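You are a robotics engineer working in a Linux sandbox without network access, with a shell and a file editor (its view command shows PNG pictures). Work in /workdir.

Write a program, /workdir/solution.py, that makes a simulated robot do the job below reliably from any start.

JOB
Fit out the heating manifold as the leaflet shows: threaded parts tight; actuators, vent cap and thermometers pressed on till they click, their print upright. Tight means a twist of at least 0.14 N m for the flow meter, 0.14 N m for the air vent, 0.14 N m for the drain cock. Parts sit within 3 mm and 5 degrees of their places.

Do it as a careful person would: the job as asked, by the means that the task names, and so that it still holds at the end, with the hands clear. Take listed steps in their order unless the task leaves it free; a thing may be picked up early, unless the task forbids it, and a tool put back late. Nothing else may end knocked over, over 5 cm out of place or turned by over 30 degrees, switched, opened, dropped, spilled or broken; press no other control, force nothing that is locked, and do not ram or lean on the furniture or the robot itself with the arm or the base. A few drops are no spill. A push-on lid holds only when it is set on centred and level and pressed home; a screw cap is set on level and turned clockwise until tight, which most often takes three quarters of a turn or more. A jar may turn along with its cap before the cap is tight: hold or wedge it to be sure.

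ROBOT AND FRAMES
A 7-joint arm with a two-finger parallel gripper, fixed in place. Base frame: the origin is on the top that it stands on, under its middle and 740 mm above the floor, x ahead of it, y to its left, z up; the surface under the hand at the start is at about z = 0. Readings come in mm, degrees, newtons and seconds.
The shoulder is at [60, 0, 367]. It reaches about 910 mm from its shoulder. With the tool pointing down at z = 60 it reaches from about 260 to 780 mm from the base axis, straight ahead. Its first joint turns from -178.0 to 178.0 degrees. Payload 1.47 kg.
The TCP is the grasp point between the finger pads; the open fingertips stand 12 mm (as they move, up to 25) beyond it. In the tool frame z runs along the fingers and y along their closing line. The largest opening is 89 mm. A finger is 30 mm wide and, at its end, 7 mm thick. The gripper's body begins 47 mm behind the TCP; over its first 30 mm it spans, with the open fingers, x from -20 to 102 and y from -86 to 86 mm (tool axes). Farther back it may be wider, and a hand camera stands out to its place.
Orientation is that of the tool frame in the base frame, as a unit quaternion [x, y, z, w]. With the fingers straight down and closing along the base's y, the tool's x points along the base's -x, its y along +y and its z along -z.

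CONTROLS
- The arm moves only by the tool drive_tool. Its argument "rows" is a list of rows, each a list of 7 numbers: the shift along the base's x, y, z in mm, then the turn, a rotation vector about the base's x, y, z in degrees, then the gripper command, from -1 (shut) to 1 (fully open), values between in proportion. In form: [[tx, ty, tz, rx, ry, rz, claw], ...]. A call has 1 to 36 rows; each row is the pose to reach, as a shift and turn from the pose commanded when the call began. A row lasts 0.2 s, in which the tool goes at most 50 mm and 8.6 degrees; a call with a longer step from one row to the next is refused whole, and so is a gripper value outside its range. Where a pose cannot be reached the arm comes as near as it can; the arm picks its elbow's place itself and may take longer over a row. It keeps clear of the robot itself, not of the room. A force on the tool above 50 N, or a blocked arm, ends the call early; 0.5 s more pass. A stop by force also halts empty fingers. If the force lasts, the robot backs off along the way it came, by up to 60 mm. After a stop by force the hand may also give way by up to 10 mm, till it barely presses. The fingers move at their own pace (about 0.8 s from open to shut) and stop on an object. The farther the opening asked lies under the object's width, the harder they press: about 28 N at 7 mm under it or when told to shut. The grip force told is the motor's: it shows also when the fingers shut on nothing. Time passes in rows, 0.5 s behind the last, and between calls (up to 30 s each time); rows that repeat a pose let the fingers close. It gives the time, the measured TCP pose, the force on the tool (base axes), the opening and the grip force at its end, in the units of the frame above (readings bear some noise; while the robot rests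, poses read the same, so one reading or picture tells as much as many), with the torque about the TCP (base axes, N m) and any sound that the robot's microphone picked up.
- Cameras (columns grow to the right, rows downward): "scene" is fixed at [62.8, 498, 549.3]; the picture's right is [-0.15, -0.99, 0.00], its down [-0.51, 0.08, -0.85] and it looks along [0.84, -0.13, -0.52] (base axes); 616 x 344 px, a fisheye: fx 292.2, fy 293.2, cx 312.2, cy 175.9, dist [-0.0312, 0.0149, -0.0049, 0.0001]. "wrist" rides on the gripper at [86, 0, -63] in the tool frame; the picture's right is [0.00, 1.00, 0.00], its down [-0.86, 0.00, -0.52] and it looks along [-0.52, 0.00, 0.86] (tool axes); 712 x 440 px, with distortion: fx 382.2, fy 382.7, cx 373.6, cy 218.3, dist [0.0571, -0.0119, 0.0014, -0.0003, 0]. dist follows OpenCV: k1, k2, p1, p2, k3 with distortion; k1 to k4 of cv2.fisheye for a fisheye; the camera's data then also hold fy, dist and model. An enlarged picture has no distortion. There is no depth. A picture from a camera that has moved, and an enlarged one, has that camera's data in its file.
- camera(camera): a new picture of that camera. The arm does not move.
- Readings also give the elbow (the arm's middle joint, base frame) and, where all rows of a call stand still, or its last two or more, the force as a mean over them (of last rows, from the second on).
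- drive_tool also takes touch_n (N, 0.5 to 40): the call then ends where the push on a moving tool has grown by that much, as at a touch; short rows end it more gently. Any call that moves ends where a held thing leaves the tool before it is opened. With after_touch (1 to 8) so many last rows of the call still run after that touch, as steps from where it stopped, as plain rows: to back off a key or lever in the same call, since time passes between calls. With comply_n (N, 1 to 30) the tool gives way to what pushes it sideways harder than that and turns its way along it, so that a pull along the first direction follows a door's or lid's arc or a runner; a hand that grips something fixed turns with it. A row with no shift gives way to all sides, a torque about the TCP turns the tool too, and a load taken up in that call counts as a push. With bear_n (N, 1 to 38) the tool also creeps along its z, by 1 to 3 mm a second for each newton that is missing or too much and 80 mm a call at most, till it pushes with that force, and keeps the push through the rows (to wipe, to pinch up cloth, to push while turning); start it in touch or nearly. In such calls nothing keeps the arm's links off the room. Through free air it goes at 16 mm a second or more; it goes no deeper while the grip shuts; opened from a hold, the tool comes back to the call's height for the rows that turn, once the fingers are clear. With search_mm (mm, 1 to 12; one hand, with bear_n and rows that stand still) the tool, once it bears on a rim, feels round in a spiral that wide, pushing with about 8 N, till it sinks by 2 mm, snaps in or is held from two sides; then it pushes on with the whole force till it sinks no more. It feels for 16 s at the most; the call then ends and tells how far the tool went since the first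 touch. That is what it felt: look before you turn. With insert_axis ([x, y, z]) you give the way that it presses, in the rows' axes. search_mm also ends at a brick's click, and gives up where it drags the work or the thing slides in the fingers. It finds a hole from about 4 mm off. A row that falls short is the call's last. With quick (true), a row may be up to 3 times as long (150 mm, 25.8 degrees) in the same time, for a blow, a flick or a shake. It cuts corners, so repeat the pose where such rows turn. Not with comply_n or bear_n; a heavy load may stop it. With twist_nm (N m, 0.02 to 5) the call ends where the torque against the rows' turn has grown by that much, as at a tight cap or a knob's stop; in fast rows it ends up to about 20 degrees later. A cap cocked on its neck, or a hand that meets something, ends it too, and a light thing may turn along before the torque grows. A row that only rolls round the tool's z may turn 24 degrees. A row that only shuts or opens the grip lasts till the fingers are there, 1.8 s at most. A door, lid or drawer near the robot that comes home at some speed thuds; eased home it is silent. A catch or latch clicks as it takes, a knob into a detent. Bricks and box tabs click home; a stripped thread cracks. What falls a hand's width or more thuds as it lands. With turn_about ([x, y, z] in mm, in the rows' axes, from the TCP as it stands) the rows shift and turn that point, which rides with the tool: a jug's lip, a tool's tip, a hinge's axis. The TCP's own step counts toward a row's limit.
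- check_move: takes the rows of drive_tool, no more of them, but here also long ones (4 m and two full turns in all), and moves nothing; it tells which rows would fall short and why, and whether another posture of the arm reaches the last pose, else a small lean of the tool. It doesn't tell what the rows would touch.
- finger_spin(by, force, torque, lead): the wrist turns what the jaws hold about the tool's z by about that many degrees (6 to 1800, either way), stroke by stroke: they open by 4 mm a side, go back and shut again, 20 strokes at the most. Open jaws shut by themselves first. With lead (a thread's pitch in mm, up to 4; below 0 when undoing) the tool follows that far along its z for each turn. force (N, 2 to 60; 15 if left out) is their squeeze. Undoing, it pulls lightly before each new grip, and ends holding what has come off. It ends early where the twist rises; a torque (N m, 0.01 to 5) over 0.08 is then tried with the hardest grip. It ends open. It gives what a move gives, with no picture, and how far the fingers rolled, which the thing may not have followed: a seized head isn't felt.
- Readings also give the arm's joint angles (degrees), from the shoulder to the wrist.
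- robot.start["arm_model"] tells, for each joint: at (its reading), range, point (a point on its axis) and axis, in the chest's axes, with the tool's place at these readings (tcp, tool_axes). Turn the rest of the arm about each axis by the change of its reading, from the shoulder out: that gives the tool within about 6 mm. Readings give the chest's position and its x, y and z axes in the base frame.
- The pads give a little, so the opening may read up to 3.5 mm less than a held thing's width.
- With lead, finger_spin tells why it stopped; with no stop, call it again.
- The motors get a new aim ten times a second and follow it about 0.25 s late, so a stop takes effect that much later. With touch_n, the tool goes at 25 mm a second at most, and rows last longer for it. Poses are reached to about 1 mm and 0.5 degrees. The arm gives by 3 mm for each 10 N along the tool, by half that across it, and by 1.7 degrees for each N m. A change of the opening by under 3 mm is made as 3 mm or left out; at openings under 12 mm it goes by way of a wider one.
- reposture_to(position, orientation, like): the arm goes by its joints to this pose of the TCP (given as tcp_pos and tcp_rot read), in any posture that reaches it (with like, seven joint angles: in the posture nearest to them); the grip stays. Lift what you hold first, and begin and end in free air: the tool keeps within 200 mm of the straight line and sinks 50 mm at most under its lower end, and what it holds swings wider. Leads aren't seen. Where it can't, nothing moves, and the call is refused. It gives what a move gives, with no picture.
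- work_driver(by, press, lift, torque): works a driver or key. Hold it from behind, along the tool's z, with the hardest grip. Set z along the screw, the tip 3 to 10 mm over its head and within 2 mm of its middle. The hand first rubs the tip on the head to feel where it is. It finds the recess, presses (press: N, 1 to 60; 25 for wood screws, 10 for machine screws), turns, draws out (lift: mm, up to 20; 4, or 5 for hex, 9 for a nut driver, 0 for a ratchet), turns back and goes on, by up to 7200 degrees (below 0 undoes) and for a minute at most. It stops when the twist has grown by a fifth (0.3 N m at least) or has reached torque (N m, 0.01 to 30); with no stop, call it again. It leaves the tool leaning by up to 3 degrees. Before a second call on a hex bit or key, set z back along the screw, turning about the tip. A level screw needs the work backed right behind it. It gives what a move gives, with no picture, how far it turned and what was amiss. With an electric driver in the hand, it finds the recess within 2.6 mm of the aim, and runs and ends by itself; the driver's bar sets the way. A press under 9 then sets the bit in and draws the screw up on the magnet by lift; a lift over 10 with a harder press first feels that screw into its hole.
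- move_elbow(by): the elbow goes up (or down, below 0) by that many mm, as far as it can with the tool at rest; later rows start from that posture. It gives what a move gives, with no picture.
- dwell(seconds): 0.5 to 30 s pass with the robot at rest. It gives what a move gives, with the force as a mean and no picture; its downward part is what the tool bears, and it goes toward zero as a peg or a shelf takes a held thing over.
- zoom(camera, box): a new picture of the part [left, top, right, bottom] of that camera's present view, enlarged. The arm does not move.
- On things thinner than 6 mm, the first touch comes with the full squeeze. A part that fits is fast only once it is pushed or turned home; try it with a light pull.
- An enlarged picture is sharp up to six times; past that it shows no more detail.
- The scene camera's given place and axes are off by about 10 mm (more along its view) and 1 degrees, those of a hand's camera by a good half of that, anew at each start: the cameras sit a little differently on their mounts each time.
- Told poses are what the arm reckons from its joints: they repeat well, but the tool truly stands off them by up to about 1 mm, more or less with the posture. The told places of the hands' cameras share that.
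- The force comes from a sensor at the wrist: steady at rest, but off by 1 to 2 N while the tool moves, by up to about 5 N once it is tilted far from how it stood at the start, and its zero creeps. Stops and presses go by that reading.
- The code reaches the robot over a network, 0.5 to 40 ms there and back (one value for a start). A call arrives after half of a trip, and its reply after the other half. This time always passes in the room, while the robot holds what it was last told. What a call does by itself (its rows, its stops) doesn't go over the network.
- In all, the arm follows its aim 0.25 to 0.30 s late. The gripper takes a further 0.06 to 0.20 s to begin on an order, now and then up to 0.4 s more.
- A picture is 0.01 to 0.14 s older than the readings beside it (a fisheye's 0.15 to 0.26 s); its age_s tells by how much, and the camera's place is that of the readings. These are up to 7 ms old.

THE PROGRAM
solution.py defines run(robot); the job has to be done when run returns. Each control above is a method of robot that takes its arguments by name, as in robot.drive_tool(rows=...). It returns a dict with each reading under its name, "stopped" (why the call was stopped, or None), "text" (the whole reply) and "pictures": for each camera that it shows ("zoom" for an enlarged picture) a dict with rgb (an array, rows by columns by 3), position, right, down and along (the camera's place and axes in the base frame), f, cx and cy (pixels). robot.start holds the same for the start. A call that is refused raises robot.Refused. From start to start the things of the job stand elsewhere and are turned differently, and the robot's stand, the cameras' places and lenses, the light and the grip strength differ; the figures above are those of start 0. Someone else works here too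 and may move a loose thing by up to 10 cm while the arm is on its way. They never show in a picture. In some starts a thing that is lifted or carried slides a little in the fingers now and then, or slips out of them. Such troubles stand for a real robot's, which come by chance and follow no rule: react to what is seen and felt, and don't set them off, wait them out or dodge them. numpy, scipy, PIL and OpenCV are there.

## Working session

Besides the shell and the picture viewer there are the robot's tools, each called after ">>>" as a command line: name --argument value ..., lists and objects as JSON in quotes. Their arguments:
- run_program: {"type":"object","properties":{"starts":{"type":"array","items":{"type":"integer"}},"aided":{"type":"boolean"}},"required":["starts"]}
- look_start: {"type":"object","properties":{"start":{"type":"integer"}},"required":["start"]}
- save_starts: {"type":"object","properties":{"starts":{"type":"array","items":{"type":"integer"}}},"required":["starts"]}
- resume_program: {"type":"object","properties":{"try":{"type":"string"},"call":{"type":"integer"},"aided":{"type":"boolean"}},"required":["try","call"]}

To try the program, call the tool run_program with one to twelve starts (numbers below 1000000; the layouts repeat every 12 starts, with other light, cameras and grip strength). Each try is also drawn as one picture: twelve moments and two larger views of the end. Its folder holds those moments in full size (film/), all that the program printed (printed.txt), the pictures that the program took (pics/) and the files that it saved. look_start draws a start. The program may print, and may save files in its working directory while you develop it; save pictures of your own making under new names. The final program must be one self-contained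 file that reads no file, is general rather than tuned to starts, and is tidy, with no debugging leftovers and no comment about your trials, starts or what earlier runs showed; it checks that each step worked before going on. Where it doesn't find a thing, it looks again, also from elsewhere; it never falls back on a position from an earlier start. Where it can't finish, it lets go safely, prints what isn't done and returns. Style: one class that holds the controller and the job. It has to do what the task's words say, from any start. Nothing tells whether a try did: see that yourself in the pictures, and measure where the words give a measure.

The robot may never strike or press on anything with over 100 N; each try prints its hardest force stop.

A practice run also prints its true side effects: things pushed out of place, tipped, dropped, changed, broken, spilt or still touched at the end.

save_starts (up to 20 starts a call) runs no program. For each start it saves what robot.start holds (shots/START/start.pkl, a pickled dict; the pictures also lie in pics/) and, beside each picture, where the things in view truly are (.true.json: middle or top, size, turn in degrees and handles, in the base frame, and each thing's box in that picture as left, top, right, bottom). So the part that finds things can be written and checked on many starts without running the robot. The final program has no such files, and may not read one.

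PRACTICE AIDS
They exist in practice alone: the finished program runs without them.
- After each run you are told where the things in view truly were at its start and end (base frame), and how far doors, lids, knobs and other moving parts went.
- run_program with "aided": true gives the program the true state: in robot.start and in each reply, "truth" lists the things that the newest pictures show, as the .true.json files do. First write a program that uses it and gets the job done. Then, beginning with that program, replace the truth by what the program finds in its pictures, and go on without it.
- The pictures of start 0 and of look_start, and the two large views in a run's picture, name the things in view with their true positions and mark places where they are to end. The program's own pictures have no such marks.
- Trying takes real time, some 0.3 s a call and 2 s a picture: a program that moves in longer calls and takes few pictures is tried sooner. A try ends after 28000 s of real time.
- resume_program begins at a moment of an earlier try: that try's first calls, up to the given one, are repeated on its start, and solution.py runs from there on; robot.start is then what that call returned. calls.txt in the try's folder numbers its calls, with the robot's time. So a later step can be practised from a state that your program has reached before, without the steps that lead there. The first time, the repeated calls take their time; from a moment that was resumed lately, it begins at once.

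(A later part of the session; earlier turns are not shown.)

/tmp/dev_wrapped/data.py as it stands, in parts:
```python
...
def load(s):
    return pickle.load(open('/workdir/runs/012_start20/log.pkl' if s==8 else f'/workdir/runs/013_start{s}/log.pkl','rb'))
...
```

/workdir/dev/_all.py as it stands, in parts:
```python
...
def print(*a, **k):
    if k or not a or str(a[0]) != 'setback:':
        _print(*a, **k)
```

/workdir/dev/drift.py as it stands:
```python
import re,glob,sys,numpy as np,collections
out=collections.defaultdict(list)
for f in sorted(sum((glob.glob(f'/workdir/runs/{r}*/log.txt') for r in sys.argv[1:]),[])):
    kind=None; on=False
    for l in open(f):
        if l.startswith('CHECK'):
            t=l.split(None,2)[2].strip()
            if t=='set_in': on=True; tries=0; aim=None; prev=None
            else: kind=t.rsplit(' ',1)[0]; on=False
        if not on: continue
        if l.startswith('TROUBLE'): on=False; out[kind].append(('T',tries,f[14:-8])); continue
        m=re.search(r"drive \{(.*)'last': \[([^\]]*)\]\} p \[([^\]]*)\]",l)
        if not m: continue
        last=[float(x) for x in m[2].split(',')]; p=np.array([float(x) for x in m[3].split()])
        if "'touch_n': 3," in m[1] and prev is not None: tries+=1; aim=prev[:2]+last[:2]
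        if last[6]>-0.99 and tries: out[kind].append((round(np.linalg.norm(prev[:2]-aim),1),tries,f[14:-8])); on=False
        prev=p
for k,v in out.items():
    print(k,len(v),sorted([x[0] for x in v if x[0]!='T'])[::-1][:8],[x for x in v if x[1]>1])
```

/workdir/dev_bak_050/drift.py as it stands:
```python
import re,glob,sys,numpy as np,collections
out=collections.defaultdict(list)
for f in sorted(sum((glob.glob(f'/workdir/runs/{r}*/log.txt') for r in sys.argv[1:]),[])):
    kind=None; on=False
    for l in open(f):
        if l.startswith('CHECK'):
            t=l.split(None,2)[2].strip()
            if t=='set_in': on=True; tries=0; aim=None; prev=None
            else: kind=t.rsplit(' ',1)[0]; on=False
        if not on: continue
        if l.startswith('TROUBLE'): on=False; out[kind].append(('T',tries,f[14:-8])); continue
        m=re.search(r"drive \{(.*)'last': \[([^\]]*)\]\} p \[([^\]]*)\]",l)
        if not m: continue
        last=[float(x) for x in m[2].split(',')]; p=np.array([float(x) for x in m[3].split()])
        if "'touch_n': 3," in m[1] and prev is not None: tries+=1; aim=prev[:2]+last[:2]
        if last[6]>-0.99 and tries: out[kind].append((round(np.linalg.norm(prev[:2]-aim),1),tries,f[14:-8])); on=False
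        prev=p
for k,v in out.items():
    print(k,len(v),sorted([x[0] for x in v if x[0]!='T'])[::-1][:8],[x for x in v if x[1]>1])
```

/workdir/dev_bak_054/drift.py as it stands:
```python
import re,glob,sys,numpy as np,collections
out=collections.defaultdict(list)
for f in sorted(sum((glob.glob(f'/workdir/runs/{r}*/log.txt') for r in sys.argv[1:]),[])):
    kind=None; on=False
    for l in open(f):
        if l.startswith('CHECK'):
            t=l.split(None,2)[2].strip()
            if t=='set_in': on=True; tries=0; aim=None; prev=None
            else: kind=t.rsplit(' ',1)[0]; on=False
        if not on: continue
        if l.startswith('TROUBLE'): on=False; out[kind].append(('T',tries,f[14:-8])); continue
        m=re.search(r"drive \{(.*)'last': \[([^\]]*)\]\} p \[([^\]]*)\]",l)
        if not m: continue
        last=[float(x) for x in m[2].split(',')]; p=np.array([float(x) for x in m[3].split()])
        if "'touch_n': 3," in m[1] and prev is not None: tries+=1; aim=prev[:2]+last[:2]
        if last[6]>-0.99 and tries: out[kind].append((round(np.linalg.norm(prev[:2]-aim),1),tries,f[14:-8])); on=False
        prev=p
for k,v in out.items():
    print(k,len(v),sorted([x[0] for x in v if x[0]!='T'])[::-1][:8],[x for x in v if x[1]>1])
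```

>>> run_program --starts '[117,204,205,206,207,208,200]' --aided true

```text
start 117: the program ran to its end; ended at 1903 s after 1246 calls; force stops 0; side effects: none; picture: runs/061_start117/film.png
truly, at the start (base frame, mm): lock ring middle [283.0, 683.0, 7.0], turned 89.0 degrees; valve insert middle [349.0, 237.0, 15.0], turned -59.0 degrees; lock ring middle [387.0, 659.0, 7.0], turned 5.0 degrees; valve insert middle [412.0, -74.0, 15.0], turned 61.0 degrees; lock ring middle [12.0, 463.0, 7.0], turned 40.0 degrees; valve insert middle [14.0, -155.0, 15.0], turned -60.0 degrees; flow meter middle [8.0, 407.0, 11.0], turned 7.0 degrees; valve actuator middle [307.0, -242.0, 20.0], turned 120.0 degrees; flow meter middle [173.0, 671.0, 11.0], turned 23.0 degrees; valve actuator middle [395.0, -135.0, 20.0], turned -168.0 degrees; flow meter middle [407.0, 375.0, 11.0], turned 88.0 degrees; valve actuator middle [212.0, -268.0, 20.0], turned -146.0 degrees; red thermometer middle [334.0, -14.0, 15.0], turned 149.0 degrees; blue thermometer middle [318.0, -119.0, 15.0], turned -37.0 degrees; air vent middle [422.0, 466.0, 17.0], turned 94.0 degrees; drain cock middle [38.0, 544.0, 14.0], turned 131.0 degrees
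truly, at the end (base frame, mm): lock ring middle [314.0, 200.0, 83.0], turned -60.0 degrees; lock ring middle [314.0, 260.0, 83.0], turned 93.0 degrees; lock ring middle [314.0, 141.0, 83.0], turned -32.0 degrees; flow meter middle [314.0, 140.0, 90.0], turned 160.0 degrees; valve actuator middle [218.0, 200.0, 89.0], turned 120.0 degrees; flow meter middle [314.0, 260.0, 90.0], turned 161.0 degrees; valve actuator middle [218.0, 260.0, 89.0], turned 105.0 degrees; flow meter middle [314.0, 200.0, 90.0], turned 115.0 degrees; valve actuator middle [218.0, 140.0, 89.0], turned 120.0 degrees; red thermometer middle [314.0, 320.0, 73.0], turned -89.0 degrees; blue thermometer middle [218.0, 320.0, 73.0], turned -89.0 degrees; air vent middle [314.0, 80.0, 91.0], turned -80.0 degrees; vent cap middle [314.0, 80.0, 121.0], turned 123.0 degrees; drain cock middle [218.0, 80.0, 87.0], turned 115.0 degrees; meter holder middle [286.0, 535.0, 6.0], turned -90.0 degrees; leaflet middle [542.0, 98.0, 133.0], turned -89.0 degrees
17 of 17 parts fitted and checked

start 204: the program ran to its end; ended at 1831 s after 1254 calls; force stops 0; side effects: none; picture: runs/061_start204/film.png
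truly, at the start (base frame, mm): lock ring middle [566.0, 417.0, 7.0], turned -12.0 degrees; valve insert middle [329.0, 147.0, 15.0], turned 22.0 degrees; lock ring middle [320.0, 212.0, 7.0], turned -158.0 degrees; valve insert middle [291.0, -116.0, 15.0], turned 86.0 degrees; lock ring middle [672.0, 67.0, 7.0], turned 129.0 degrees; valve insert middle [134.0, -345.0, 15.0], turned -1.0 degrees; flow meter middle [467.0, 241.0, 11.0], turned 13.0 degrees; valve actuator middle [351.0, -157.0, 20.0], turned -147.0 degrees; flow meter middle [349.0, 351.0, 11.0], turned -56.0 degrees; valve actuator middle [12.0, -241.0, 20.0], turned -67.0 degrees; flow meter middle [592.0, 62.0, 11.0], turned 97.0 degrees; valve actuator middle [325.0, -241.0, 20.0], turned -59.0 degrees; red thermometer middle [404.0, 37.0, 15.0], turned 21.0 degrees; blue thermometer middle [190.0, -308.0, 15.0], turned -145.0 degrees; air vent middle [549.0, 156.0, 17.0], turned -50.0 degrees; drain cock middle [436.0, 429.0, 14.0], turned 170.0 degrees
truly, at the end (base frame, mm): lock ring middle [434.0, -10.0, 83.0], turned -41.0 degrees; lock ring middle [392.0, -52.0, 83.0], turned 160.0 degrees; lock ring middle [477.0, 33.0, 83.0], turned 129.0 degrees; flow meter middle [392.0, -52.0, 90.0], turned 56.0 degrees; valve actuator middle [409.0, 100.0, 89.0], turned 58.0 degrees; flow meter middle [434.0, -10.0, 90.0], turned 146.0 degrees; valve actuator middle [366.0, 58.0, 89.0], turned 152.0 degrees; flow meter middle [477.0, 32.0, 90.0], turned 115.0 degrees; valve actuator middle [324.0, 15.0, 89.0], turned 106.0 degrees; red thermometer middle [519.0, 75.0, 73.0], turned -135.0 degrees; blue thermometer middle [451.0, 143.0, 73.0], turned -135.0 degrees; air vent middle [349.0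, -95.0, 91.0], turned -125.0 degrees; vent cap middle [349.0, -95.0, 121.0], turned -84.0 degrees; drain cock middle [281.0, -27.0, 87.0], turned 84.0 degrees; leaflet middle [601.0, -191.0, 133.0], turned -135.0 degrees; meter holder middle [651.0, 247.0, 6.0], turned -135.0 degrees
17 of 17 parts fitted and checked

start 205: the program ran to its end; ended at 1905 s after 1243 calls; force stops 0; side effects: none; picture: runs/061_start205/film.png
truly, at the start (base frame, mm): lock ring middle [660.0, 201.0, 7.0], turned -86.0 degrees; valve insert middle [107.0, -468.0, 15.0], turned 148.0 degrees; valve insert middle [155.0, -243.0, 15.0], turned -32.0 degrees; lock ring middle [287.0, 58.0, 7.0], turned -70.0 degrees; valve insert middle [104.0, -538.0, 15.0], turned 168.0 degrees; flow meter middle [443.0, 203.0, 11.0], turned 75.0 degrees; valve actuator middle [-127.0, -200.0, 20.0], turned 145.0 degrees; flow meter middle [289.0, 272.0, 11.0], turned -77.0 degrees; valve actuator middle [215.0, -389.0, 20.0], turned -78.0 degrees; flow meter middle [328.0, 219.0, 11.0], turned 60.0 degrees; valve actuator middle [256.0, -295.0, 20.0], turned -148.0 degrees; red thermometer middle [91.0, -372.0, 15.0], turned -91.0 degrees; blue thermometer middle [-124.0, -348.0, 15.0], turned -172.0 degrees; air vent middle [388.0, 84.0, 17.0], turned 152.0 degrees; vent cap middle [448.0, -52.0, 7.0], turned -167.0 degrees; drain cock middle [194.0, 238.0, 14.0], turned -169.0 degrees
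truly, at the end (base frame, mm): lock ring middle [335.0, -109.0, 83.0], turned -142.0 degrees; lock ring middle [293.0, -152.0, 83.0], turned -83.0 degrees; lock ring middle [250.0, -194.0, 83.0], turned -129.0 degrees; flow meter middle [335.0, -109.0, 90.0], turned 56.0 degrees; valve actuator middle [182.0, -126.0, 89.0], turned 31.0 degrees; flow meter middle [250.0, -194.0, 90.0], turned 84.0 degrees; valve actuator middle [225.0, -83.0, 89.0], turned 75.0 degrees; flow meter middle [293.0, -151.0, 90.0], turned 2.0 degrees; valve actuator middle [267.0, -41.0, 89.0], turned 98.0 degrees; red thermometer middle [378.0, -67.0, 73.0], turned -135.0 degrees; blue thermometer middle [310.0, 1.0, 73.0], turned -136.0 degrees; air vent middle [208.0, -236.0, 91.0], turned -69.0 degrees; vent cap middle [208.0, -236.0, 121.0], turned 144.0 degrees; drain cock middle [140.0, -168.0, 87.0], turned -79.0 degrees; leaflet middle [484.0, -281.0, 133.0], turned -135.0 degrees; meter holder middle [510.0, 105.0, 6.0], turned -135.0 degrees
17 of 17 parts fitted and checked

start 206: the program ran to its end; ended at 1782 s after 1156 calls; force stops 0; side effects: none; picture: runs/061_start206/film.png
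truly, at the start (base frame, mm): lock ring middle [401.0, 488.0, 7.0], turned 137.0 degrees; valve insert middle [415.0, 118.0, 15.0], turned -84.0 degrees; lock ring middle [33.0, 383.0, 7.0], turned 162.0 degrees; lock ring middle [103.0, 636.0, 7.0], turned 112.0 degrees; valve insert middle [453.0, -194.0, 15.0], turned 26.0 degrees; flow meter middle [57.0, 258.0, 11.0], turned 82.0 degrees; valve actuator middle [336.0, 22.0, 20.0], turned -51.0 degrees; flow meter middle [106.0, 359.0, 11.0], turned -78.0 degrees; valve actuator middle [332.0, -150.0, 27.0], turned -114.0 degrees; flow meter middle [69.0, 447.0, 11.0], turned -31.0 degrees; valve actuator middle [411.0, -106.0, 20.0], turned -57.0 degrees; red thermometer middle [368.0, 171.0, 15.0], turned -73.0 degrees; blue thermometer middle [228.0, -250.0, 15.0], turned 27.0 degrees; air vent middle [289.0, 718.0, 17.0], turned 61.0 degrees; vent cap middle [265.0, 656.0, 7.0], turned -129.0 degrees; drain cock middle [410.0, 384.0, 14.0], turned -97.0 degrees
truly, at the end (base frame, mm): lock ring middle [314.0, 200.0, 83.0], turned 126.0 degrees; lock ring middle [314.0, 140.0, 83.0], turned 87.0 degrees; lock ring middle [314.0, 260.0, 83.0], turned 70.0 degrees; flow meter middle [314.0, 140.0, 90.0], turned 115.0 degrees; valve actuator middle [218.0, 260.0, 89.0], turned 127.0 degrees; flow meter middle [314.0, 260.0, 90.0], turned 176.0 degrees; flow meter middle [314.0, 200.0, 90.0], turned 70.0 degrees; valve actuator middle [218.0, 200.0, 89.0], turned 120.0 degrees; red thermometer middle [314.0, 320.0, 73.0], turned -90.0 degrees; blue thermometer middle [218.0, 320.0, 73.0], turned -89.0 degrees; air vent middle [314.0, 80.0, 91.0], turned -82.0 degrees; vent cap middle [314.0, 80.0,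 121.0], turned 171.0 degrees; drain cock middle [218.0, 80.0, 87.0], turned 98.0 degrees; leaflet middle [561.0, 202.0, 133.0], turned -88.0 degrees; meter holder middle [286.0, 535.0, 6.0], turned -90.0 degrees
17 of 17 parts fitted and checked

start 207: the program ran to its end; ended at 1876 s after 1217 calls; force stops 0; side effects: none; picture: runs/061_start207/film.png
truly, at the start (base frame, mm): lock ring middle [259.0, 598.0, 7.0], turned 72.0 degrees; valve insert middle [501.0, -218.0, 15.0], turned 25.0 degrees; lock ring middle [438.0, 234.0, 7.0], turned 108.0 degrees; valve insert middle [41.0, -241.0, 15.0], turned -142.0 degrees; lock ring middle [78.0, 417.0, 7.0], turned 103.0 degrees; valve insert middle [421.0, -19.0, 15.0], turned -127.0 degrees; flow meter middle [414.0, 394.0, 11.0], turned 34.0 degrees; valve actuator middle [356.0, -145.0, 20.0], turned -174.0 degrees; flow meter middle [136.0, 606.0, 11.0], turned 60.0 degrees; valve actuator middle [389.0, 103.0, 20.0], turned -155.0 degrees; flow meter middle [261.0, 268.0, 11.0], turned -116.0 degrees; valve actuator middle [417.0, -235.0, 20.0], turned -118.0 degrees; red thermometer middle [189.0, -395.0, 15.0], turned -168.0 degrees; blue thermometer middle [393.0, -357.0, 15.0], turned -64.0 degrees; vent cap middle [491.0, 404.0, 7.0], turned -157.0 degrees; drain cock middle [115.0, 491.0, 14.0], turned -109.0 degrees
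truly, at the end (base frame, mm): lock ring middle [314.0, 100.0, 83.0], turned 8.0 degrees; lock ring middle [314.0, 41.0, 83.0], turned 78.0 degrees; lock ring middle [314.0, 160.0, 83.0], turned 63.0 degrees; flow meter middle [314.0, 100.0, 90.0], turned 35.0 degrees; valve actuator middle [218.0, 40.0, 89.0], turned 75.0 degrees; flow meter middle [314.0, 160.0, 90.0], turned 113.0 degrees; valve actuator middle [218.0, 160.0, 89.0], turned 136.0 degrees; flow meter middle [314.0, 40.0, 90.0], turned 70.0 degrees; valve actuator middle [218.0, 100.0, 89.0], turned 90.0 degrees; red thermometer middle [314.0, 220.0, 73.0], turned -90.0 degrees; blue thermometer middle [218.0, 220.0, 73.0], turned -89.0 degrees; air vent middle [314.0, -20.0, 91.0], turned -128.0 degrees; vent cap middle [314.0, -20.0, 121.0], turned 159.0 degrees; drain cock middle [218.0, -20.0, 87.0], turned 70.0 degrees; leaflet middle [574.0, 145.0, 133.0], turned -90.0 degrees; meter holder middle [286.0, 435.0, 6.0], turned -90.0 degrees
17 of 17 parts fitted and checked

start 208: the program ran to its end; ended at 1715 s after 1119 calls; force stops 0; side effects: none; picture: runs/061_start208/film.png
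truly, at the start (base frame, mm): lock ring middle [374.0, 563.0, 7.0], turned 87.0 degrees; valve insert middle [215.0, -259.0, 15.0], turned -55.0 degrees; lock ring middle [161.0, 531.0, 7.0], turned -127.0 degrees; valve insert middle [408.0, -6.0, 15.0], turned -171.0 degrees; lock ring middle [285.0, 392.0, 7.0], turned -3.0 degrees; valve insert middle [517.0, -204.0, 15.0], turned 146.0 degrees; flow meter middle [14.0, 472.0, 11.0], turned 5.0 degrees; valve actuator middle [448.0, -125.0, 20.0], turned 14.0 degrees; flow meter middle [161.0, 618.0, 11.0], turned -92.0 degrees; valve actuator middle [141.0, -255.0, 20.0], turned -123.0 degrees; flow meter middle [383.0, 390.0, 11.0], turned 125.0 degrees; valve actuator middle [348.0, -211.0, 27.0], turned -95.0 degrees; red thermometer middle [376.0, 118.0, 15.0], turned -105.0 degrees; blue thermometer middle [335.0, -6.0, 15.0], turned 6.0 degrees; air vent middle [123.0, 369.0, 17.0], turned 121.0 degrees; vent cap middle [419.0, 668.0, 7.0], turned -50.0 degrees
truly, at the end (base frame, mm): lock ring middle [314.0, 261.0, 83.0], turned 71.0 degrees; lock ring middle [314.0, 140.0, 83.0], turned -176.0 degrees; lock ring middle [314.0, 201.0, 83.0], turned -63.0 degrees; flow meter middle [314.0, 200.0, 90.0], turned 99.0 degrees; valve actuator middle [218.0, 140.0, 89.0], turned 120.0 degrees; flow meter middle [314.0, 140.0, 90.0], turned 70.0 degrees; valve actuator middle [218.0, 200.0, 89.0], turned 61.0 degrees; flow meter middle [314.0, 260.0, 90.0], turned 99.0 degrees; valve actuator middle [218.0, 260.0, 89.0], turned 22.0 degrees; red thermometer middle [314.0, 320.0, 73.0], turned -89.0 degrees; blue thermometer middle [218.0, 320.0, 73.0], turned -89.0 degrees; air vent middle [314.0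, 80.0, 91.0], turned -90.0 degrees; vent cap middle [314.0, 80.0, 121.0], turned -155.0 degrees; drain cock middle [218.0, 80.0, 87.0], turned -93.0 degrees; leaflet middle [555.0, 194.0, 133.0], turned -85.0 degrees; meter holder middle [286.0, 535.0, 6.0], turned -90.0 degrees
17 of 17 parts fitted and checked

start 200: the program ran to its end; ended at 1898 s after 1244 calls; force stops 0; side effects: none; picture: runs/061_start200/film.png
truly, at the start (base frame, mm): lock ring middle [130.0, 544.0, 7.0], turned 24.0 degrees; valve insert middle [219.0, 133.0, 15.0], turned 157.0 degrees; lock ring middle [180.0, 673.0, 7.0], turned 56.0 degrees; lock ring middle [340.0, 311.0, 7.0], turned -101.0 degrees; valve insert middle [411.0, -145.0, 15.0], turned -16.0 degrees; flow meter middle [340.0, 438.0, 11.0], turned -101.0 degrees; valve actuator middle [350.0, -60.0, 20.0], turned 45.0 degrees; flow meter middle [126.0, 330.0, 11.0], turned -91.0 degrees; valve actuator middle [282.0, -94.0, 20.0], turned -82.0 degrees; flow meter middle [358.0, 215.0, 11.0], turned 134.0 degrees; valve actuator middle [375.0, -230.0, 20.0], turned 93.0 degrees; red thermometer middle [325.0, 120.0, 15.0], turned -154.0 degrees; blue thermometer middle [280.0, -252.0, 15.0], turned 19.0 degrees; air vent middle [66.0, 580.0, 17.0], turned -92.0 degrees; vent cap middle [68.0, 270.0, 7.0], turned -161.0 degrees; drain cock middle [-33.0, 412.0, 14.0], turned 9.0 degrees
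truly, at the end (base frame, mm): lock ring middle [264.0, 150.0, 83.0], turned -14.0 degrees; lock ring middle [263.0, 210.0, 83.0], turned 2.0 degrees; lock ring middle [264.0, 91.0, 83.0], turned -123.0 degrees; flow meter middle [264.0, 90.0, 90.0], turned 69.0 degrees; valve actuator middle [168.0, 90.0, 89.0], turned 31.0 degrees; flow meter middle [264.0, 210.0, 90.0], turned 146.0 degrees; valve actuator middle [168.0, 210.0, 89.0], turned 18.0 degrees; flow meter middle [264.0, 150.0, 90.0], turned 69.0 degrees; red thermometer middle [264.0, 270.0, 73.0], turned -89.0 degrees; blue thermometer middle [168.0, 270.0, 73.0], turned -90.0 degrees; air vent middle [264.0, 30.0, 91.0], turned -60.0 degrees; vent cap middle [264.0, 30.0, 121.0], turned 129.0 degrees; drain cock middle [168.0, 30.0, 87.0], turned -4.0 degrees; leaflet middle [508.0, 150.0, 133.0], turned -90.0 degrees; meter holder middle [236.0, 485.0, 6.0], turned -90.0 degrees
17 of 17 parts fitted and checked
```

```bash
cd /workdir; for s in 117 204 205 206 207 208 200; do echo "== $s: $(grep -h 'TROUBLE' runs/061_start$s/log.txt | cut -c9-60 | paste -sd';')"; done; python3 - <<'E'
import pickle,glob
for s in (206,200):
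    seen={}
    for f in sorted(glob.glob(f'/workdir/runs/061_start{s}/s*.pkl'))[-14:]:
        for t in pickle.load(open(f,'rb'))['truth']:
            if 'actuator' in t['name'] or 'insert' in t['name']: seen[(t['name'],tuple(t['centre']))]=f[-8:-4]
    print(s,[(k[0][6:],k[1],v) for k,v in seen.items() if k[1][2]>50])
E
python3 dev/drift.py 061 2>&1 | tail -12 | cut -c1-250
```

```text
== 117: the valve insert needs another grasp ;the valve insert is not where it was ;the fingers did not get round the flow meter 
== 204: the fingers did not get round the lock ring ;the lock ring is not where it was 
== 205: the fingers did not get round the vent cap ;the vent cap is not where it was 
== 206: 
== 207: the fingers did not get round the lock ring 
== 208: the fingers did not get round the vent cap ;the vent cap is not where it was 
== 200: the actuator needs another grasp ;the actuator needs another grasp 
206 [('insert', (218.0, 140.0, 72.0), 's059'), ('insert', (218.0, 260.0, 72.0), 's059'), ('actuator', (218.0, 260.0, 89.0), 's059'), ('actuator', (218.0, 140.0, 89.0), 's059'), ('actuator', (218.0, 200.0, 89.0), 's059')]
200 [('insert', (168.0, 210.0, 72.0), 's057'), ('insert', (168.0, 90.0, 72.0), 's057'), ('actuator', (168.0, 90.0, 89.0), 's057'), ('insert', (168.0, 150.0, 72.0), 's045'), ('actuator', (168.0, 150.0, 89.0), 's057'), ('actuator', (168.0, 210.0, 89.0), 's057')]
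flow meter 21 [np.float64(1.0), np.float64(0.8), np.float64(0.8), np.float64(0.7), np.float64(0.6), np.float64(0.6), np.float64(0.5), np.float64(0.5)] []
lock ring 21 [np.float64(1.1), np.float64(0.9), np.float64(0.8), np.float64(0.7), np.float64(0.7), np.float64(0.6), np.float64(0.5), np.float64(0.5)] []
drain cock 7 [np.float64(1.1), np.float64(0.9), np.float64(0.8), np.float64(0.7), np.float64(0.5), np.float64(0.5), np.float64(0.5)] []
air vent 7 [np.float64(1.2), np.float64(0.9), np.float64(0.9), np.float64(0.6), np.float64(0.5), np.float64(0.4), np.float64(0.4)] []
vent cap 7 [np.float64(1.3), np.float64(0.6), np.float64(0.6), np.float64(0.5), np.float64(0.4), np.float64(0.4), np.float64(0.3)] []
valve insert 21 [np.float64(2.0), np.float64(1.4), np.float64(1.3), np.float64(0.8), np.float64(0.7), np.float64(0.6), np.float64(0.6), np.float64(0.6)] [(np.float64(2.0), 2, '061_start200')]
actuator 21 [np.float64(1.3), np.float64(1.3), np.float64(1.3), np.float64(1.1), np.float64(1.1), np.float64(1.0), np.float64(0.9), np.float64(0.9)] []
blue thermometer 7 [np.float64(0.9), np.float64(0.8), np.float64(0.8), np.float64(0.7), np.float64(0.7), np.float64(0.5), np.float64(0.4)] []
red thermometer 7 [np.float64(1.5), np.float64(0.7), np.float64(0.7), np.float64(0.6), np.float64(0.5), np.float64(0.3), np.float64(0.2)] [(np.float64(1.5), 2, '061_start204')]
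```

>>> run_program --starts '[209,210,211,213,214,215,216,217]' --aided true

```text
start 209: the program ran to its end; ended at 1825 s after 1245 calls; force stops 0; side effects: none; picture: runs/062_start209/film.png
truly, at the start (base frame, mm): lock ring middle [269.0, 282.0, 7.0], turned -160.0 degrees; valve insert middle [472.0, -24.0, 15.0], turned 9.0 degrees; lock ring middle [747.0, 136.0, 7.0], turned 47.0 degrees; valve insert middle [323.0, -263.0, 15.0], turned -137.0 degrees; lock ring middle [767.0, 422.0, 7.0], turned -94.0 degrees; valve insert middle [286.0, -354.0, 15.0], turned 116.0 degrees; flow meter middle [591.0, 319.0, 11.0], turned 139.0 degrees; valve actuator middle [312.0, -179.0, 20.0], turned -21.0 degrees; flow meter middle [613.0, 487.0, 11.0], turned 139.0 degrees; valve actuator middle [227.0, -242.0, 20.0], turned 48.0 degrees; flow meter middle [501.0, 270.0, 11.0], turned 47.0 degrees; valve actuator middle [150.0, -428.0, 20.0], turned -144.0 degrees; red thermometer middle [37.0, -252.0, 15.0], turned 98.0 degrees; blue thermometer middle [172.0, -314.0, 15.0], turned -55.0 degrees; air vent middle [483.0, 111.0, 17.0], turned 125.0 degrees; vent cap middle [529.0, 373.0, 7.0], turned 31.0 degrees
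truly, at the end (base frame, mm): lock ring middle [392.0, -52.0, 83.0], turned 138.0 degrees; lock ring middle [435.0, -10.0, 83.0], turned 32.0 degrees; lock ring middle [477.0, 32.0, 83.0], turned -150.0 degrees; flow meter middle [434.0, -10.0, 90.0], turned 45.0 degrees; valve actuator middle [409.0, 100.0, 89.0], turned 120.0 degrees; flow meter middle [477.0, 32.0, 90.0], turned 97.0 degrees; valve actuator middle [324.0, 15.0, 89.0], turned 101.0 degrees; flow meter middle [392.0, -52.0, 90.0], turned 56.0 degrees; valve actuator middle [366.0, 58.0, 89.0], turned 89.0 degrees; red thermometer middle [519.0, 75.0, 73.0], turned -135.0 degrees; blue thermometer middle [451.0, 143.0, 73.0], turned -135.0 degrees; air vent middle [349.0, -95.0, 91.0], turned -115.0 degrees; vent cap middle [349.0, -95.0, 121.0], turned -14.0 degrees; drain cock middle [281.0, -27.0, 87.0], turned 85.0 degrees; meter holder middle [651.0, 247.0, 6.0], turned -135.0 degrees; leaflet middle [559.0, -221.0, 133.0], turned -137.0 degrees
17 of 17 parts fitted and checked

start 210: the program ran to its end; ended at 1766 s after 1169 calls; force stops 0; side effects: none; picture: runs/062_start210/film.png
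truly, at the start (base frame, mm): lock ring middle [29.0, 527.0, 7.0], turned 146.0 degrees; valve insert middle [405.0, 112.0, 15.0], turned -107.0 degrees; lock ring middle [344.0, 620.0, 7.0], turned 128.0 degrees; valve insert middle [399.0, -68.0, 15.0], turned -40.0 degrees; lock ring middle [171.0, 453.0, 7.0], turned -33.0 degrees; valve insert middle [414.0, 54.0, 15.0], turned 57.0 degrees; flow meter middle [372.0, 331.0, 11.0], turned 90.0 degrees; valve actuator middle [388.0, 194.0, 20.0], turned -142.0 degrees; flow meter middle [124.0, 239.0, 11.0], turned 104.0 degrees; valve actuator middle [121.0, -332.0, 20.0], turned 94.0 degrees; flow meter middle [283.0, 622.0, 11.0], turned 102.0 degrees; valve actuator middle [327.0, -246.0, 20.0], turned 0.0 degrees; red thermometer middle [333.0, -103.0, 15.0], turned 107.0 degrees; air vent middle [30.0, 329.0, 17.0], turned 162.0 degrees; vent cap middle [221.0, 620.0, 7.0], turned 102.0 degrees; drain cock middle [148.0, 358.0, 14.0], turned 85.0 degrees
truly, at the end (base frame, mm): lock ring middle [314.0, 150.0, 83.0], turned 109.0 degrees; lock ring middle [314.0, 210.0, 83.0], turned 113.0 degrees; lock ring middle [314.0, 90.0, 83.0], turned -94.0 degrees; flow meter middle [314.0, 150.0, 90.0], turned 70.0 degrees; flow meter middle [314.0, 90.0, 90.0], turned 86.0 degrees; valve actuator middle [218.0, 210.0, 89.0], turned 136.0 degrees; flow meter middle [314.0, 210.0, 90.0], turned 70.0 degrees; red thermometer middle [314.0, 270.0, 73.0], turned -90.0 degrees; blue thermometer middle [218.0, 270.0, 73.0], turned -89.0 degrees; air vent middle [314.0, 30.0, 91.0], turned 12.0 degrees; vent cap middle [314.0, 30.0, 121.0], turned 28.0 degrees; meter holder middle [286.0, 485.0, 6.0], turned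 -90.0 degrees; leaflet middle [559.0, 99.0, 133.0], turned -90.0 degrees
17 of 17 parts fitted and checked

start 211: the program ran to its end; ended at 1748 s after 1151 calls; force stops 0; side effects: none; picture: runs/062_start211/film.png
truly, at the start (base frame, mm): lock ring middle [349.0, 271.0, 7.0], turned -166.0 degrees; valve insert middle [384.0, -117.0, 15.0], turned 134.0 degrees; lock ring middle [481.0, 516.0, 7.0], turned 6.0 degrees; valve insert middle [250.0, -324.0, 15.0], turned 31.0 degrees; valve insert middle [533.0, -203.0, 15.0], turned 35.0 degrees; flow meter middle [428.0, 336.0, 11.0], turned -100.0 degrees; valve actuator middle [385.0, -52.0, 20.0], turned 57.0 degrees; flow meter middle [453.0, 441.0, 11.0], turned -164.0 degrees; valve actuator middle [403.0, 129.0, 20.0], turned -126.0 degrees; valve actuator middle [377.0, -362.0, 20.0], turned 91.0 degrees; red thermometer middle [383.0, -282.0, 15.0], turned -144.0 degrees; blue thermometer middle [407.0, -184.0, 15.0], turned -86.0 degrees; air vent middle [266.0, 316.0, 17.0], turned -128.0 degrees; drain cock middle [163.0, 480.0, 14.0], turned 148.0 degrees; leaflet middle [558.0, 59.0, 133.0], turned -91.0 degrees; meter holder middle [286.0, 435.0, 6.0], turned -90.0 degrees
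truly, at the end (base frame, mm): lock ring middle [314.0, 40.0, 83.0], turned 179.0 degrees; lock ring middle [314.0, 160.0, 83.0], turned -25.0 degrees; lock ring middle [314.0, 101.0, 83.0], turned 74.0 degrees; flow meter middle [314.0, 100.0, 90.0], turned 71.0 degrees; valve actuator middle [218.0, 40.0, 89.0], turned 90.0 degrees; flow meter middle [314.0, 160.0, 90.0], turned 55.0 degrees; valve actuator middle [218.0, 100.0, 89.0], turned 105.0 degrees; flow meter middle [314.0, 40.0, 90.0], turned 55.0 degrees; valve actuator middle [218.0, 160.0, 89.0], turned 120.0 degrees; red thermometer middle [314.0, 220.0, 74.0], turned -90.0 degrees; blue thermometer middle [218.0, 220.0, 73.0], turned -90.0 degrees; air vent middle [314.0, -20.0, 91.0], turned -105.0 degrees; vent cap middle [314.0, -20.0, 121.0], turned -100.0 degrees; drain cock middle [218.0, -20.0, 87.0], turned -48.0 degrees; meter holder middle [286.0, 435.0, 6.0], turned -90.0 degrees; leaflet middle [558.0, 59.0, 133.0], turned -91.0 degrees
17 of 17 parts fitted and checked

start 213: the program ran to its end; ended at 1797 s after 1164 calls; force stops 1, the hardest at 54 N; side effects: none; picture: runs/062_start213/film.png
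truly, at the start (base frame, mm): lock ring middle [283.0, 683.0, 7.0], turned 89.0 degrees; valve insert middle [349.0, 237.0, 15.0], turned -59.0 degrees; lock ring middle [387.0, 659.0, 7.0], turned 5.0 degrees; valve insert middle [412.0, -74.0, 15.0], turned 61.0 degrees; valve insert middle [14.0, -155.0, 15.0], turned -60.0 degrees; flow meter middle [8.0, 407.0, 11.0], turned 7.0 degrees; valve actuator middle [307.0, -242.0, 20.0], turned 120.0 degrees; flow meter middle [174.0, 671.0, 11.0], turned 23.0 degrees; valve actuator middle [395.0, -135.0, 20.0], turned -168.0 degrees; flow meter middle [407.0, 375.0, 11.0], turned 88.0 degrees; valve actuator middle [212.0, -268.0, 20.0], turned -146.0 degrees; red thermometer middle [334.0, -14.0, 15.0], turned 149.0 degrees; blue thermometer middle [318.0, -119.0, 15.0], turned -37.0 degrees; air vent middle [422.0, 466.0, 17.0], turned 94.0 degrees; vent cap middle [283.0, 727.0, 7.0], turned -33.0 degrees; drain cock middle [38.0, 544.0, 14.0], turned 131.0 degrees
truly, at the end (base frame, mm): lock ring middle [314.0, 200.0, 83.0], turned -62.0 degrees; lock ring middle [315.0, 260.0, 83.0], turned -12.0 degrees; lock ring middle [314.0, 140.0, 83.0], turned -30.0 degrees; flow meter middle [314.0, 140.0, 90.0], turned 161.0 degrees; valve actuator middle [218.0, 200.0, 89.0], turned 121.0 degrees; flow meter middle [314.0, 260.0, 90.0], turned 159.0 degrees; valve actuator middle [218.0, 260.0, 89.0], turned 44.0 degrees; flow meter middle [314.0, 200.0, 90.0], turned 115.0 degrees; valve actuator middle [218.0, 140.0, 89.0], turned 105.0 degrees; red thermometer middle [314.0, 320.0, 73.0], turned -90.0 degrees; air vent middle [314.0, 80.0, 91.0], turned -61.0 degrees; vent cap middle [314.0, 80.0,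 121.0], turned -153.0 degrees; drain cock middle [218.0, 80.0, 87.0], turned 70.0 degrees; meter holder middle [286.0, 535.0, 6.0], turned -90.0 degrees; leaflet middle [542.0, 98.0, 133.0], turned -89.0 degrees
17 of 17 parts fitted and checked

start 214: the program ran to its end; ended at 1817 s after 1203 calls; force stops 0; side effects: none; picture: runs/062_start214/film.png
truly, at the start (base frame, mm): lock ring middle [268.0, 257.0, 7.0], turned 64.0 degrees; lock ring middle [125.0, 395.0, 7.0], turned 132.0 degrees; valve insert middle [387.0, -299.0, 15.0], turned 157.0 degrees; lock ring middle [35.0, 416.0, 7.0], turned 116.0 degrees; flow meter middle [347.0, 602.0, 11.0], turned -115.0 degrees; valve actuator middle [498.0, -189.0, 20.0], turned -53.0 degrees; flow meter middle [192.0, 569.0, 11.0], turned -119.0 degrees; valve actuator middle [333.0, -186.0, 20.0], turned 45.0 degrees; flow meter middle [377.0, 134.0, 11.0], turned -22.0 degrees; valve actuator middle [359.0, -79.0, 20.0], turned 57.0 degrees; red thermometer middle [405.0, -177.0, 15.0], turned -82.0 degrees; blue thermometer middle [322.0, -303.0, 15.0], turned 8.0 degrees; air vent middle [450.0, 390.0, 17.0], turned 3.0 degrees; drain cock middle [187.0, 461.0, 14.0], turned -39.0 degrees; sleeve box middle [611.0, -400.0, 25.0], turned -94.0 degrees; insert holder middle [226.0, -200.0, 8.0], turned -90.0 degrees
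truly, at the end (base frame, mm): lock ring middle [314.0, 100.0, 83.0], turned 64.0 degrees; lock ring middle [314.0, 40.0, 83.0], turned 53.0 degrees; lock ring middle [314.0, 160.0, 83.0], turned 77.0 degrees; flow meter middle [314.0, 40.0, 90.0], turned 53.0 degrees; valve actuator middle [218.0, 160.0, 89.0], turned 151.0 degrees; flow meter middle [314.0, 100.0, 90.0], turned 31.0 degrees; valve actuator middle [218.0, 100.0, 89.0], turned 90.0 degrees; flow meter middle [314.0, 160.0, 90.0], turned 69.0 degrees; valve actuator middle [218.0, 40.0, 89.0], turned 91.0 degrees; red thermometer middle [314.0, 220.0, 73.0], turned -90.0 degrees; blue thermometer middle [218.0, 220.0, 73.0], turned -90.0 degrees; air vent middle [314.0, -20.0, 91.0], turned -88.0 degrees; vent cap middle [314.0, -20.0, 121.0], turned -116.0 degrees; drain cock middle [218.0, -20.0, 87.0], turned -51.0 degrees; leaflet middle [542.0, 90.0, 133.0], turned -89.0 degrees; meter holder middle [286.0, 435.0, 6.0], turned -90.0 degrees
17 of 17 parts fitted and checked

start 215: the program ran to its end; ended at 1926 s after 1290 calls; force stops 0; side effects: none; picture: runs/062_start215/film.png
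truly, at the start (base frame, mm): lock ring middle [177.0, 496.0, 7.0], turned 39.0 degrees; valve insert middle [349.0, 241.0, 15.0], turned 70.0 degrees; lock ring middle [231.0, 699.0, 7.0], turned -74.0 degrees; valve insert middle [280.0, 31.0, 15.0], turned 87.0 degrees; lock ring middle [132.0, 430.0, 7.0], turned 149.0 degrees; valve insert middle [178.0, -273.0, 15.0], turned -117.0 degrees; flow meter middle [31.0, 377.0, 11.0], turned 8.0 degrees; valve actuator middle [499.0, -115.0, 20.0], turned 79.0 degrees; flow meter middle [416.0, 366.0, 11.0], turned 3.0 degrees; valve actuator middle [278.0, -263.0, 20.0], turned 116.0 degrees; flow meter middle [96.0, 678.0, 11.0], turned -42.0 degrees; valve actuator middle [348.0, -137.0, 20.0], turned -63.0 degrees; red thermometer middle [109.0, -228.0, 15.0], turned -154.0 degrees; blue thermometer middle [357.0, 20.0, 15.0], turned -147.0 degrees; air vent middle [420.0, 473.0, 17.0], turned 1.0 degrees; drain cock middle [496.0, 549.0, 14.0], turned -80.0 degrees
truly, at the end (base frame, mm): lock ring middle [314.0, 200.0, 83.0], turned 15.0 degrees; lock ring middle [314.0, 261.0, 83.0], turned -104.0 degrees; lock ring middle [314.0, 140.0, 83.0], turned 105.0 degrees; flow meter middle [314.0, 140.0, 90.0], turned -35.0 degrees; valve actuator middle [218.0, 140.0, 89.0], turned 74.0 degrees; flow meter middle [314.0, 260.0, 90.0], turned 174.0 degrees; valve actuator middle [218.0, 260.0, 89.0], turned 150.0 degrees; flow meter middle [314.0, 200.0, 90.0], turned 39.0 degrees; valve actuator middle [218.0, 200.0, 89.0], turned 117.0 degrees; red thermometer middle [314.0, 320.0, 74.0], turned -90.0 degrees; blue thermometer middle [218.0, 320.0, 73.0], turned -90.0 degrees; air vent middle [314.0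, 80.0, 91.0], turned -56.0 degrees; vent cap middle [314.0, 80.0, 121.0], turned -106.0 degrees; drain cock middle [218.0, 80.0, 87.0], turned -22.0 degrees; leaflet middle [555.0, 200.0, 133.0], turned -90.0 degrees; meter holder middle [286.0, 535.0, 6.0], turned -90.0 degrees
17 of 17 parts fitted and checked

start 216: the program ran to its end; ended at 1827 s after 1229 calls; force stops 1, the hardest at 50 N; side effects: none; picture: runs/062_start216/film.png
truly, at the start (base frame, mm): lock ring middle [566.0, 417.0, 7.0], turned -12.0 degrees; valve insert middle [329.0, 147.0, 15.0], turned 22.0 degrees; lock ring middle [320.0, 212.0, 7.0], turned -158.0 degrees; valve insert middle [291.0, -116.0, 15.0], turned 86.0 degrees; lock ring middle [672.0, 67.0, 7.0], turned 129.0 degrees; valve insert middle [134.0, -345.0, 15.0], turned -1.0 degrees; flow meter middle [467.0, 241.0, 11.0], turned 13.0 degrees; valve actuator middle [351.0, -157.0, 20.0], turned -147.0 degrees; flow meter middle [349.0, 351.0, 11.0], turned -56.0 degrees; flow meter middle [592.0, 62.0, 11.0], turned 97.0 degrees; valve actuator middle [325.0, -241.0, 20.0], turned -59.0 degrees; red thermometer middle [404.0, 37.0, 15.0], turned 21.0 degrees; blue thermometer middle [190.0, -308.0, 15.0], turned -145.0 degrees; air vent middle [549.0, 156.0, 17.0], turned -50.0 degrees; vent cap middle [382.0, 195.0, 7.0], turned -40.0 degrees; drain cock middle [436.0, 429.0, 14.0], turned 170.0 degrees
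truly, at the end (base frame, mm): lock ring middle [476.0, 32.0, 83.0], turned -60.0 degrees; lock ring middle [392.0, -53.0, 83.0], turned 160.0 degrees; lock ring middle [434.0, -10.0, 83.0], turned 112.0 degrees; flow meter middle [392.0, -52.0, 90.0], turned 54.0 degrees; valve actuator middle [409.0, 100.0, 89.0], turned 59.0 degrees; flow meter middle [434.0, -10.0, 90.0], turned 145.0 degrees; valve actuator middle [366.0, 58.0, 89.0], turned 151.0 degrees; flow meter middle [477.0, 32.0, 90.0], turned 114.0 degrees; valve actuator middle [324.0, 15.0, 89.0], turned 105.0 degrees; red thermometer middle [519.0, 75.0, 73.0], turned -136.0 degrees; blue thermometer middle [451.0, 143.0, 73.0], turned -135.0 degrees; air vent middle [349.0, -95.0, 91.0], turned -105.0 degrees; vent cap middle [349.0, -95.0, 121.0], turned -82.0 degrees; drain cock middle [281.0, -27.0, 87.0], turned 84.0 degrees; leaflet middle [601.0, -191.0, 133.0], turned -135.0 degrees; meter holder middle [651.0, 247.0, 6.0], turned -135.0 degrees
17 of 17 parts fitted and checked

start 217: the program ran to its end; ended at 1908 s after 1212 calls; force stops 0; side effects: none; picture: runs/062_start217/film.png
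truly, at the start (base frame, mm): lock ring middle [660.0, 201.0, 7.0], turned -86.0 degrees; valve insert middle [107.0, -468.0, 15.0], turned 148.0 degrees; lock ring middle [575.0, 282.0, 7.0], turned -37.0 degrees; valve insert middle [155.0, -243.0, 15.0], turned -32.0 degrees; lock ring middle [287.0, 58.0, 7.0], turned -70.0 degrees; valve insert middle [104.0, -538.0, 15.0], turned 168.0 degrees; flow meter middle [443.0, 203.0, 11.0], turned 75.0 degrees; valve actuator middle [-127.0, -200.0, 20.0], turned 145.0 degrees; flow meter middle [289.0, 272.0, 11.0], turned -77.0 degrees; valve actuator middle [215.0, -389.0, 20.0], turned -78.0 degrees; flow meter middle [328.0, 219.0, 11.0], turned 60.0 degrees; valve actuator middle [256.0, -295.0, 20.0], turned -148.0 degrees; red thermometer middle [91.0, -372.0, 15.0], turned -91.0 degrees; blue thermometer middle [-124.0, -348.0, 15.0], turned -172.0 degrees; air vent middle [388.0, 84.0, 17.0], turned 152.0 degrees; vent cap middle [448.0, -52.0, 7.0], turned -167.0 degrees
truly, at the end (base frame, mm): lock ring middle [335.0, -109.0, 83.0], turned -144.0 degrees; lock ring middle [293.0, -151.0, 83.0], turned -81.0 degrees; lock ring middle [251.0, -194.0, 83.0], turned -123.0 degrees; flow meter middle [335.0, -109.0, 90.0], turned 55.0 degrees; valve actuator middle [267.0, -41.0, 89.0], turned 60.0 degrees; flow meter middle [250.0, -194.0, 90.0], turned 84.0 degrees; valve actuator middle [225.0, -83.0, 89.0], turned 75.0 degrees; flow meter middle [293.0, -151.0, 90.0], turned -1.0 degrees; valve actuator middle [182.0, -126.0, 89.0], turned -6.0 degrees; red thermometer middle [378.0, -67.0, 73.0], turned -134.0 degrees; blue thermometer middle [310.0, 1.0, 73.0], turned -135.0 degrees; air vent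 middle [208.0, -236.0, 91.0], turned -125.0 degrees; vent cap middle [208.0, -236.0, 121.0], turned 149.0 degrees; drain cock middle [140.0, -168.0, 87.0], turned -78.0 degrees; leaflet middle [484.0, -281.0, 133.0], turned -135.0 degrees; meter holder middle [510.0, 105.0, 6.0], turned -135.0 degrees
17 of 17 parts fitted and checked
```

```bash
cd /workdir; for s in 209 210 211 213 214 215 216 217; do echo "== $s: $(grep -h 'TROUBLE' runs/062_start$s/log.txt | cut -c9-60 | paste -sd';')"; done; python3 - <<'E'
import pickle,glob
for s in (210,213):
    seen={}
    for f in sorted(glob.glob(f'/workdir/runs/062_start{s}/s*.pkl'))[-12:]:
        for t in pickle.load(open(f,'rb'))['truth']:
            if any(k in t['name'] for k in ('actuator','cock','therm')): seen[(t['name'],tuple(t['centre'][:2]))]=(t['centre'][2],t['yaw'])
    print(s,[(k[0][:9],k[1],v) for k,v in seen.items() if v[0]>50])
E
for s in 213 216; do grep -h -B2 -A1 "above 50\|over 50\|force on the tool \(rose\|exce\|was\)" runs/062_start$s/log.txt | sed 's/ T \[[^]]*\]//' | cut -c1-260; done; grep -h -o "| stopped[^;]*" runs/062_start21[36]/log.txt | sed 's/row [0-9]*/row/' | sort | uniq -c
```

```text
== 209: the fingers did not get round the valve insert ;the valve insert is not where it was ;there is no free way to the actuator 
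== 210: the valve insert did not go home ;the blue thermometer needs another grasp 
== 211: the fingers did not get round the blue thermometer ;the blue thermometer is not where it was 
== 213: the actuator slipped out of the fingers ;in recover a move was stopped: the held thing left t
== 214: the valve insert needs another grasp 
== 215: the fingers did not get round the valve insert ;a move was stopped: the held thing left the tool; th;the valve insert needs another grasp 
== 216: 
== 217: the blue thermometer did not go home 
210 [('drain coc', (218.0, 30.0), (87.0, -94.0)), ('valve act', (218.0, 90.0), (89.0, 75.0)), ('valve act', (218.0, 150.0), (89.0, 152.0)), ('valve act', (218.0, 210.0), (89.0, 136.0)), ('blue ther', (218.0, 270.0), (73.0, -89.0)), ('red therm', (314.0, 270.0), (73.0, -90.0))]
213 [('valve act', (218.0, 200.0), (89.0, 121.0)), ('valve act', (218.0, 140.0), (89.0, 105.0)), ('drain coc', (218.0, 80.0), (87.0, 70.0)), ('valve act', (218.0, 260.0), (89.0, 44.0)), ('blue ther', (218.0, 320.0), (73.0, -91.0)), ('blue ther', (218.0, 319.0), (80.0, -90.0)), ('red therm', (314.0, 320.0), (73.0, -90.0))]
    141 | stopped in row: the force on the tool changed by as much as was asked
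      1 | stopped in row: the force on the tool passed its limit at 50 N (the readings are from after the stop)
      1 | stopped in row: the force on the tool passed its limit at 54 N (the readings are from after the stop)
      5 | stopped in row: the held thing left the tool
     10 | stopped in row: the torque grew by the amount asked
```

```bash
cd /workdir; f(){ sed 's/ T \[[^]]*\]//; s/; the commanded.*//; s/, 0.0, 0.0, 0.0,/,/; s/the force on the tool //' | cut -c1-170; }; for s in 213 216; do grep -h -B2 -A1 "passed its limit" runs/062_start$s/log.txt | f; done; echo; grep -h -B9 "did not go home" runs/062_start210/log.txt | f; echo;  grep -h -B7 -A0 "did not go home" runs/062_start217/log.txt | f;  grep -h -B4 -A3 "no free way" runs/062_start209/log.txt | f
```

```text
895 t=1459 drive {'n': 1, 'last': [-0.4, -0.6, -0.7, -0.8]} p [217.6 258.2 106.6] F [-1.8, -6.0, 38.4] w 3.1 g 8.6 |  
896 t=1460 drive {'n': 1, 'last': [-0.2, -0.5, -0.7, -0.8]} p [217.6 258.2 106.6] F [-3.2, -6.2, 44.0] w 3.1 g 8.2 |  
897 t=1461 drive {'n': 1, 'last': [-0.3, -0.6, -0.7, -0.8]} p [217.6 258.1 106.9] F [-0.7, -1.6, 3.0] w 3.1 g 8.4 | stopped in row 1: passed its limit at 54 N (the readin
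898 t=1462 drive {'n': 2, 'last': [0.0, 0.0, 50.0, -0.8]} p [217.4 258.3 156.3] F [-0.3, -0.9, 0.2] w 7.9 g 0.1 | stopped in row 2: the held thing left the tool
875 t=1407 drive {'n': 1, 'last': [-0.4, -0.0, -0.7, -0.8]} p [367.9  56.8 106.6] F [-6.1, -0.2, 41.8] w 8.4 g 0.7 |  
876 t=1408 drive {'n': 1, 'last': [-0.6, -0.0, -0.7, -0.8]} p [367.8  56.8 106.6] F [-5.7, -0.8, 45.0] w 8.4 g 1.1 |  
877 t=1409 drive {'n': 1, 'last': [6.8, 2.8, 15.7, -0.8]} p [368.   57.3 107. ] F [-0.3, -0.3, 0.8] w 8.0 g 0.1 | stopped in row 1: passed its limit at 50 N (the readings
878 t=1410 drive {'n': 2, 'last': [0.0, 0.0, 50.0, -0.8]} p [367.9  55.9 157.3] F [-0.6, 0.2, 0.6] w 8.0 g 0.2 |  

734 t=1275 drive {'n': 1, 'last': [-0.4, -0.3, -0.7, -0.8]} p [213.1  87.  116.5] F [-4.0, -3.4, 37.5] w 7.2 g 0.0 |  
735 t=1276 drive {'n': 1, 'last': [-0.4, -0.3, -0.7, -0.8]} p [213.1  86.9 116.3] F [-2.7, -3.0, 37.3] w 7.2 g 0.3 |  
736 t=1277 drive {'n': 1, 'last': [-0.3, -0.3, -0.7, -0.8]} p [213.2  86.6 116. ] F [-5.1, -1.6, 41.3] w 7.6 g 0.3 |  
737 t=1278 drive {'n': 1, 'last': [-0.5, -0.1, -0.7, -0.8]} p [213.   86.8 115.8] F [-4.0, -3.0, 41.3] w 7.2 g 0.0 |  
738 t=1278 drive {'n': 1, 'last': [-0.4, -0.3, -0.7, -0.8]} p [212.6  86.6 115.4] F [-3.7, -3.3, 44.1] w 7.2 g 0.1 |  
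739 t=1279 drive {'n': 1, 'last': [-0.4, -0.3, -0.7, -0.8]} p [212.6  86.2 115.1] F [-4.8, -1.2, 44.1] w 7.6 g 0.1 |  
740 t=1280 drive {'n': 1, 'last': [-0.5, -0.1, -0.7, -0.8]} p [212.5  86.6 114.9] F [-4.6, -3.6, 47.4] w 7.2 g 0.0 |  
741 t=1281 drive {'n': 1, 'last': [6.0, 3.8, 16.8, -0.8]} p [212.1  86.2 117.6] F [0.2, -0.1, 0.3] w 7.2 g 0.0 |  
742 t=1282 drive {'n': 2, 'last': [0.0, 0.0, 50.0, -0.8]} p [211.7  86.2 166.9] F [0.5, 0.1, 0.2] w 7.2 g 0.1 |  
TROUBLE the valve insert did not go home 

1112 t=1800 drive {'n': 1, 'last': [0.0, 0.0, -2.0, -1.0]} p [311.5   8.4 121.7] F [-2.0, 0.7, 5.6] w 0.0 g 15.8 |  
1113 t=1800 drive {'n': 1, 'last': [-0.1, -0.0, -2.0, -1.0]} p [311.9   8.1 120.7] F [-3.1, 0.9, 10.0] w 0.0 g 15.4 |  
1114 t=1801 drive {'n': 1, 'last': [-0.2, -0.0, -2.0, -1.0]} p [311.5   8.6 120.2] F [-3.4, 0.7, 12.4] w 0.0 g 21.8 |  
1115 t=1802 drive {'n': 1, 'last': [-0.3, -0.0, -2.0, -1.0]} p [311.6   8.7 119.3] F [-3.3, 0.3, 17.2] w 0.0 g 22.0 |  
1116 t=1803 drive {'n': 1, 'last': [-0.3, -0.1, -2.0, -1.0]} p [311.1   7.9 116.4] F [-3.5, 0.1, 13.2] w 0.0 g 22.3 |  heard: snap
1117 t=1804 drive {'n': 1, 'last': [0.9, 0.1, 4.7, -1.0]} p [311.9   8.  116.7] F [-1.2, 0.7, 0.3] w 0.0 g 15.7 |  
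1118 t=1805 drive {'n': 2, 'last': [0.0, 0.0, 50.0, -1.0]} p [311.5   7.9 166.9] F [-1.0, 0.8, 0.2] w 0.0 g 15.6 |  
TROUBLE the blue thermometer did not go home 
1038 reposture_to {} REFUSED it found no way there; nothing moved [-119.4  -10.4   33.6  165.3  -15.1   -6.9   -7.2] [-115.5    1.5   61.6  176.   -36.8  -11.6    3.5] [ 
1039 t=1611 repos [-110   -5   44  171  -16   -9   -9] p [ 210.1 -302.8  138.5] F [0.7, 0.6, 1.5] w 51.9 g 0.0 |  
1039 reposture_to {} REFUSED it found no way there; nothing moved [-110.4   -4.6   43.6  171.4  -16.1   -9.2   -9.1] [-115.5    1.5   61.6  176.   -36.8  -11.6    3.5] [ 
1039 reposture_to {} REFUSED it found no way there; nothing moved [-110.4   -4.6   43.6  171.4  -16.1   -9.2   -9.1] [-112.9   -1.5   52.6  173.7  -26.5  -10.4   -2.8] [ 
TROUBLE there is no free way to the actuator 
RECOVER
1040 t=1613 dwell {'seconds': 1} p [ 210.5 -303.1  138.2] F [0.8, -0.3, 1.5] w 51.9 g 0.0 |  
CHECK 1040 actuator 8
```

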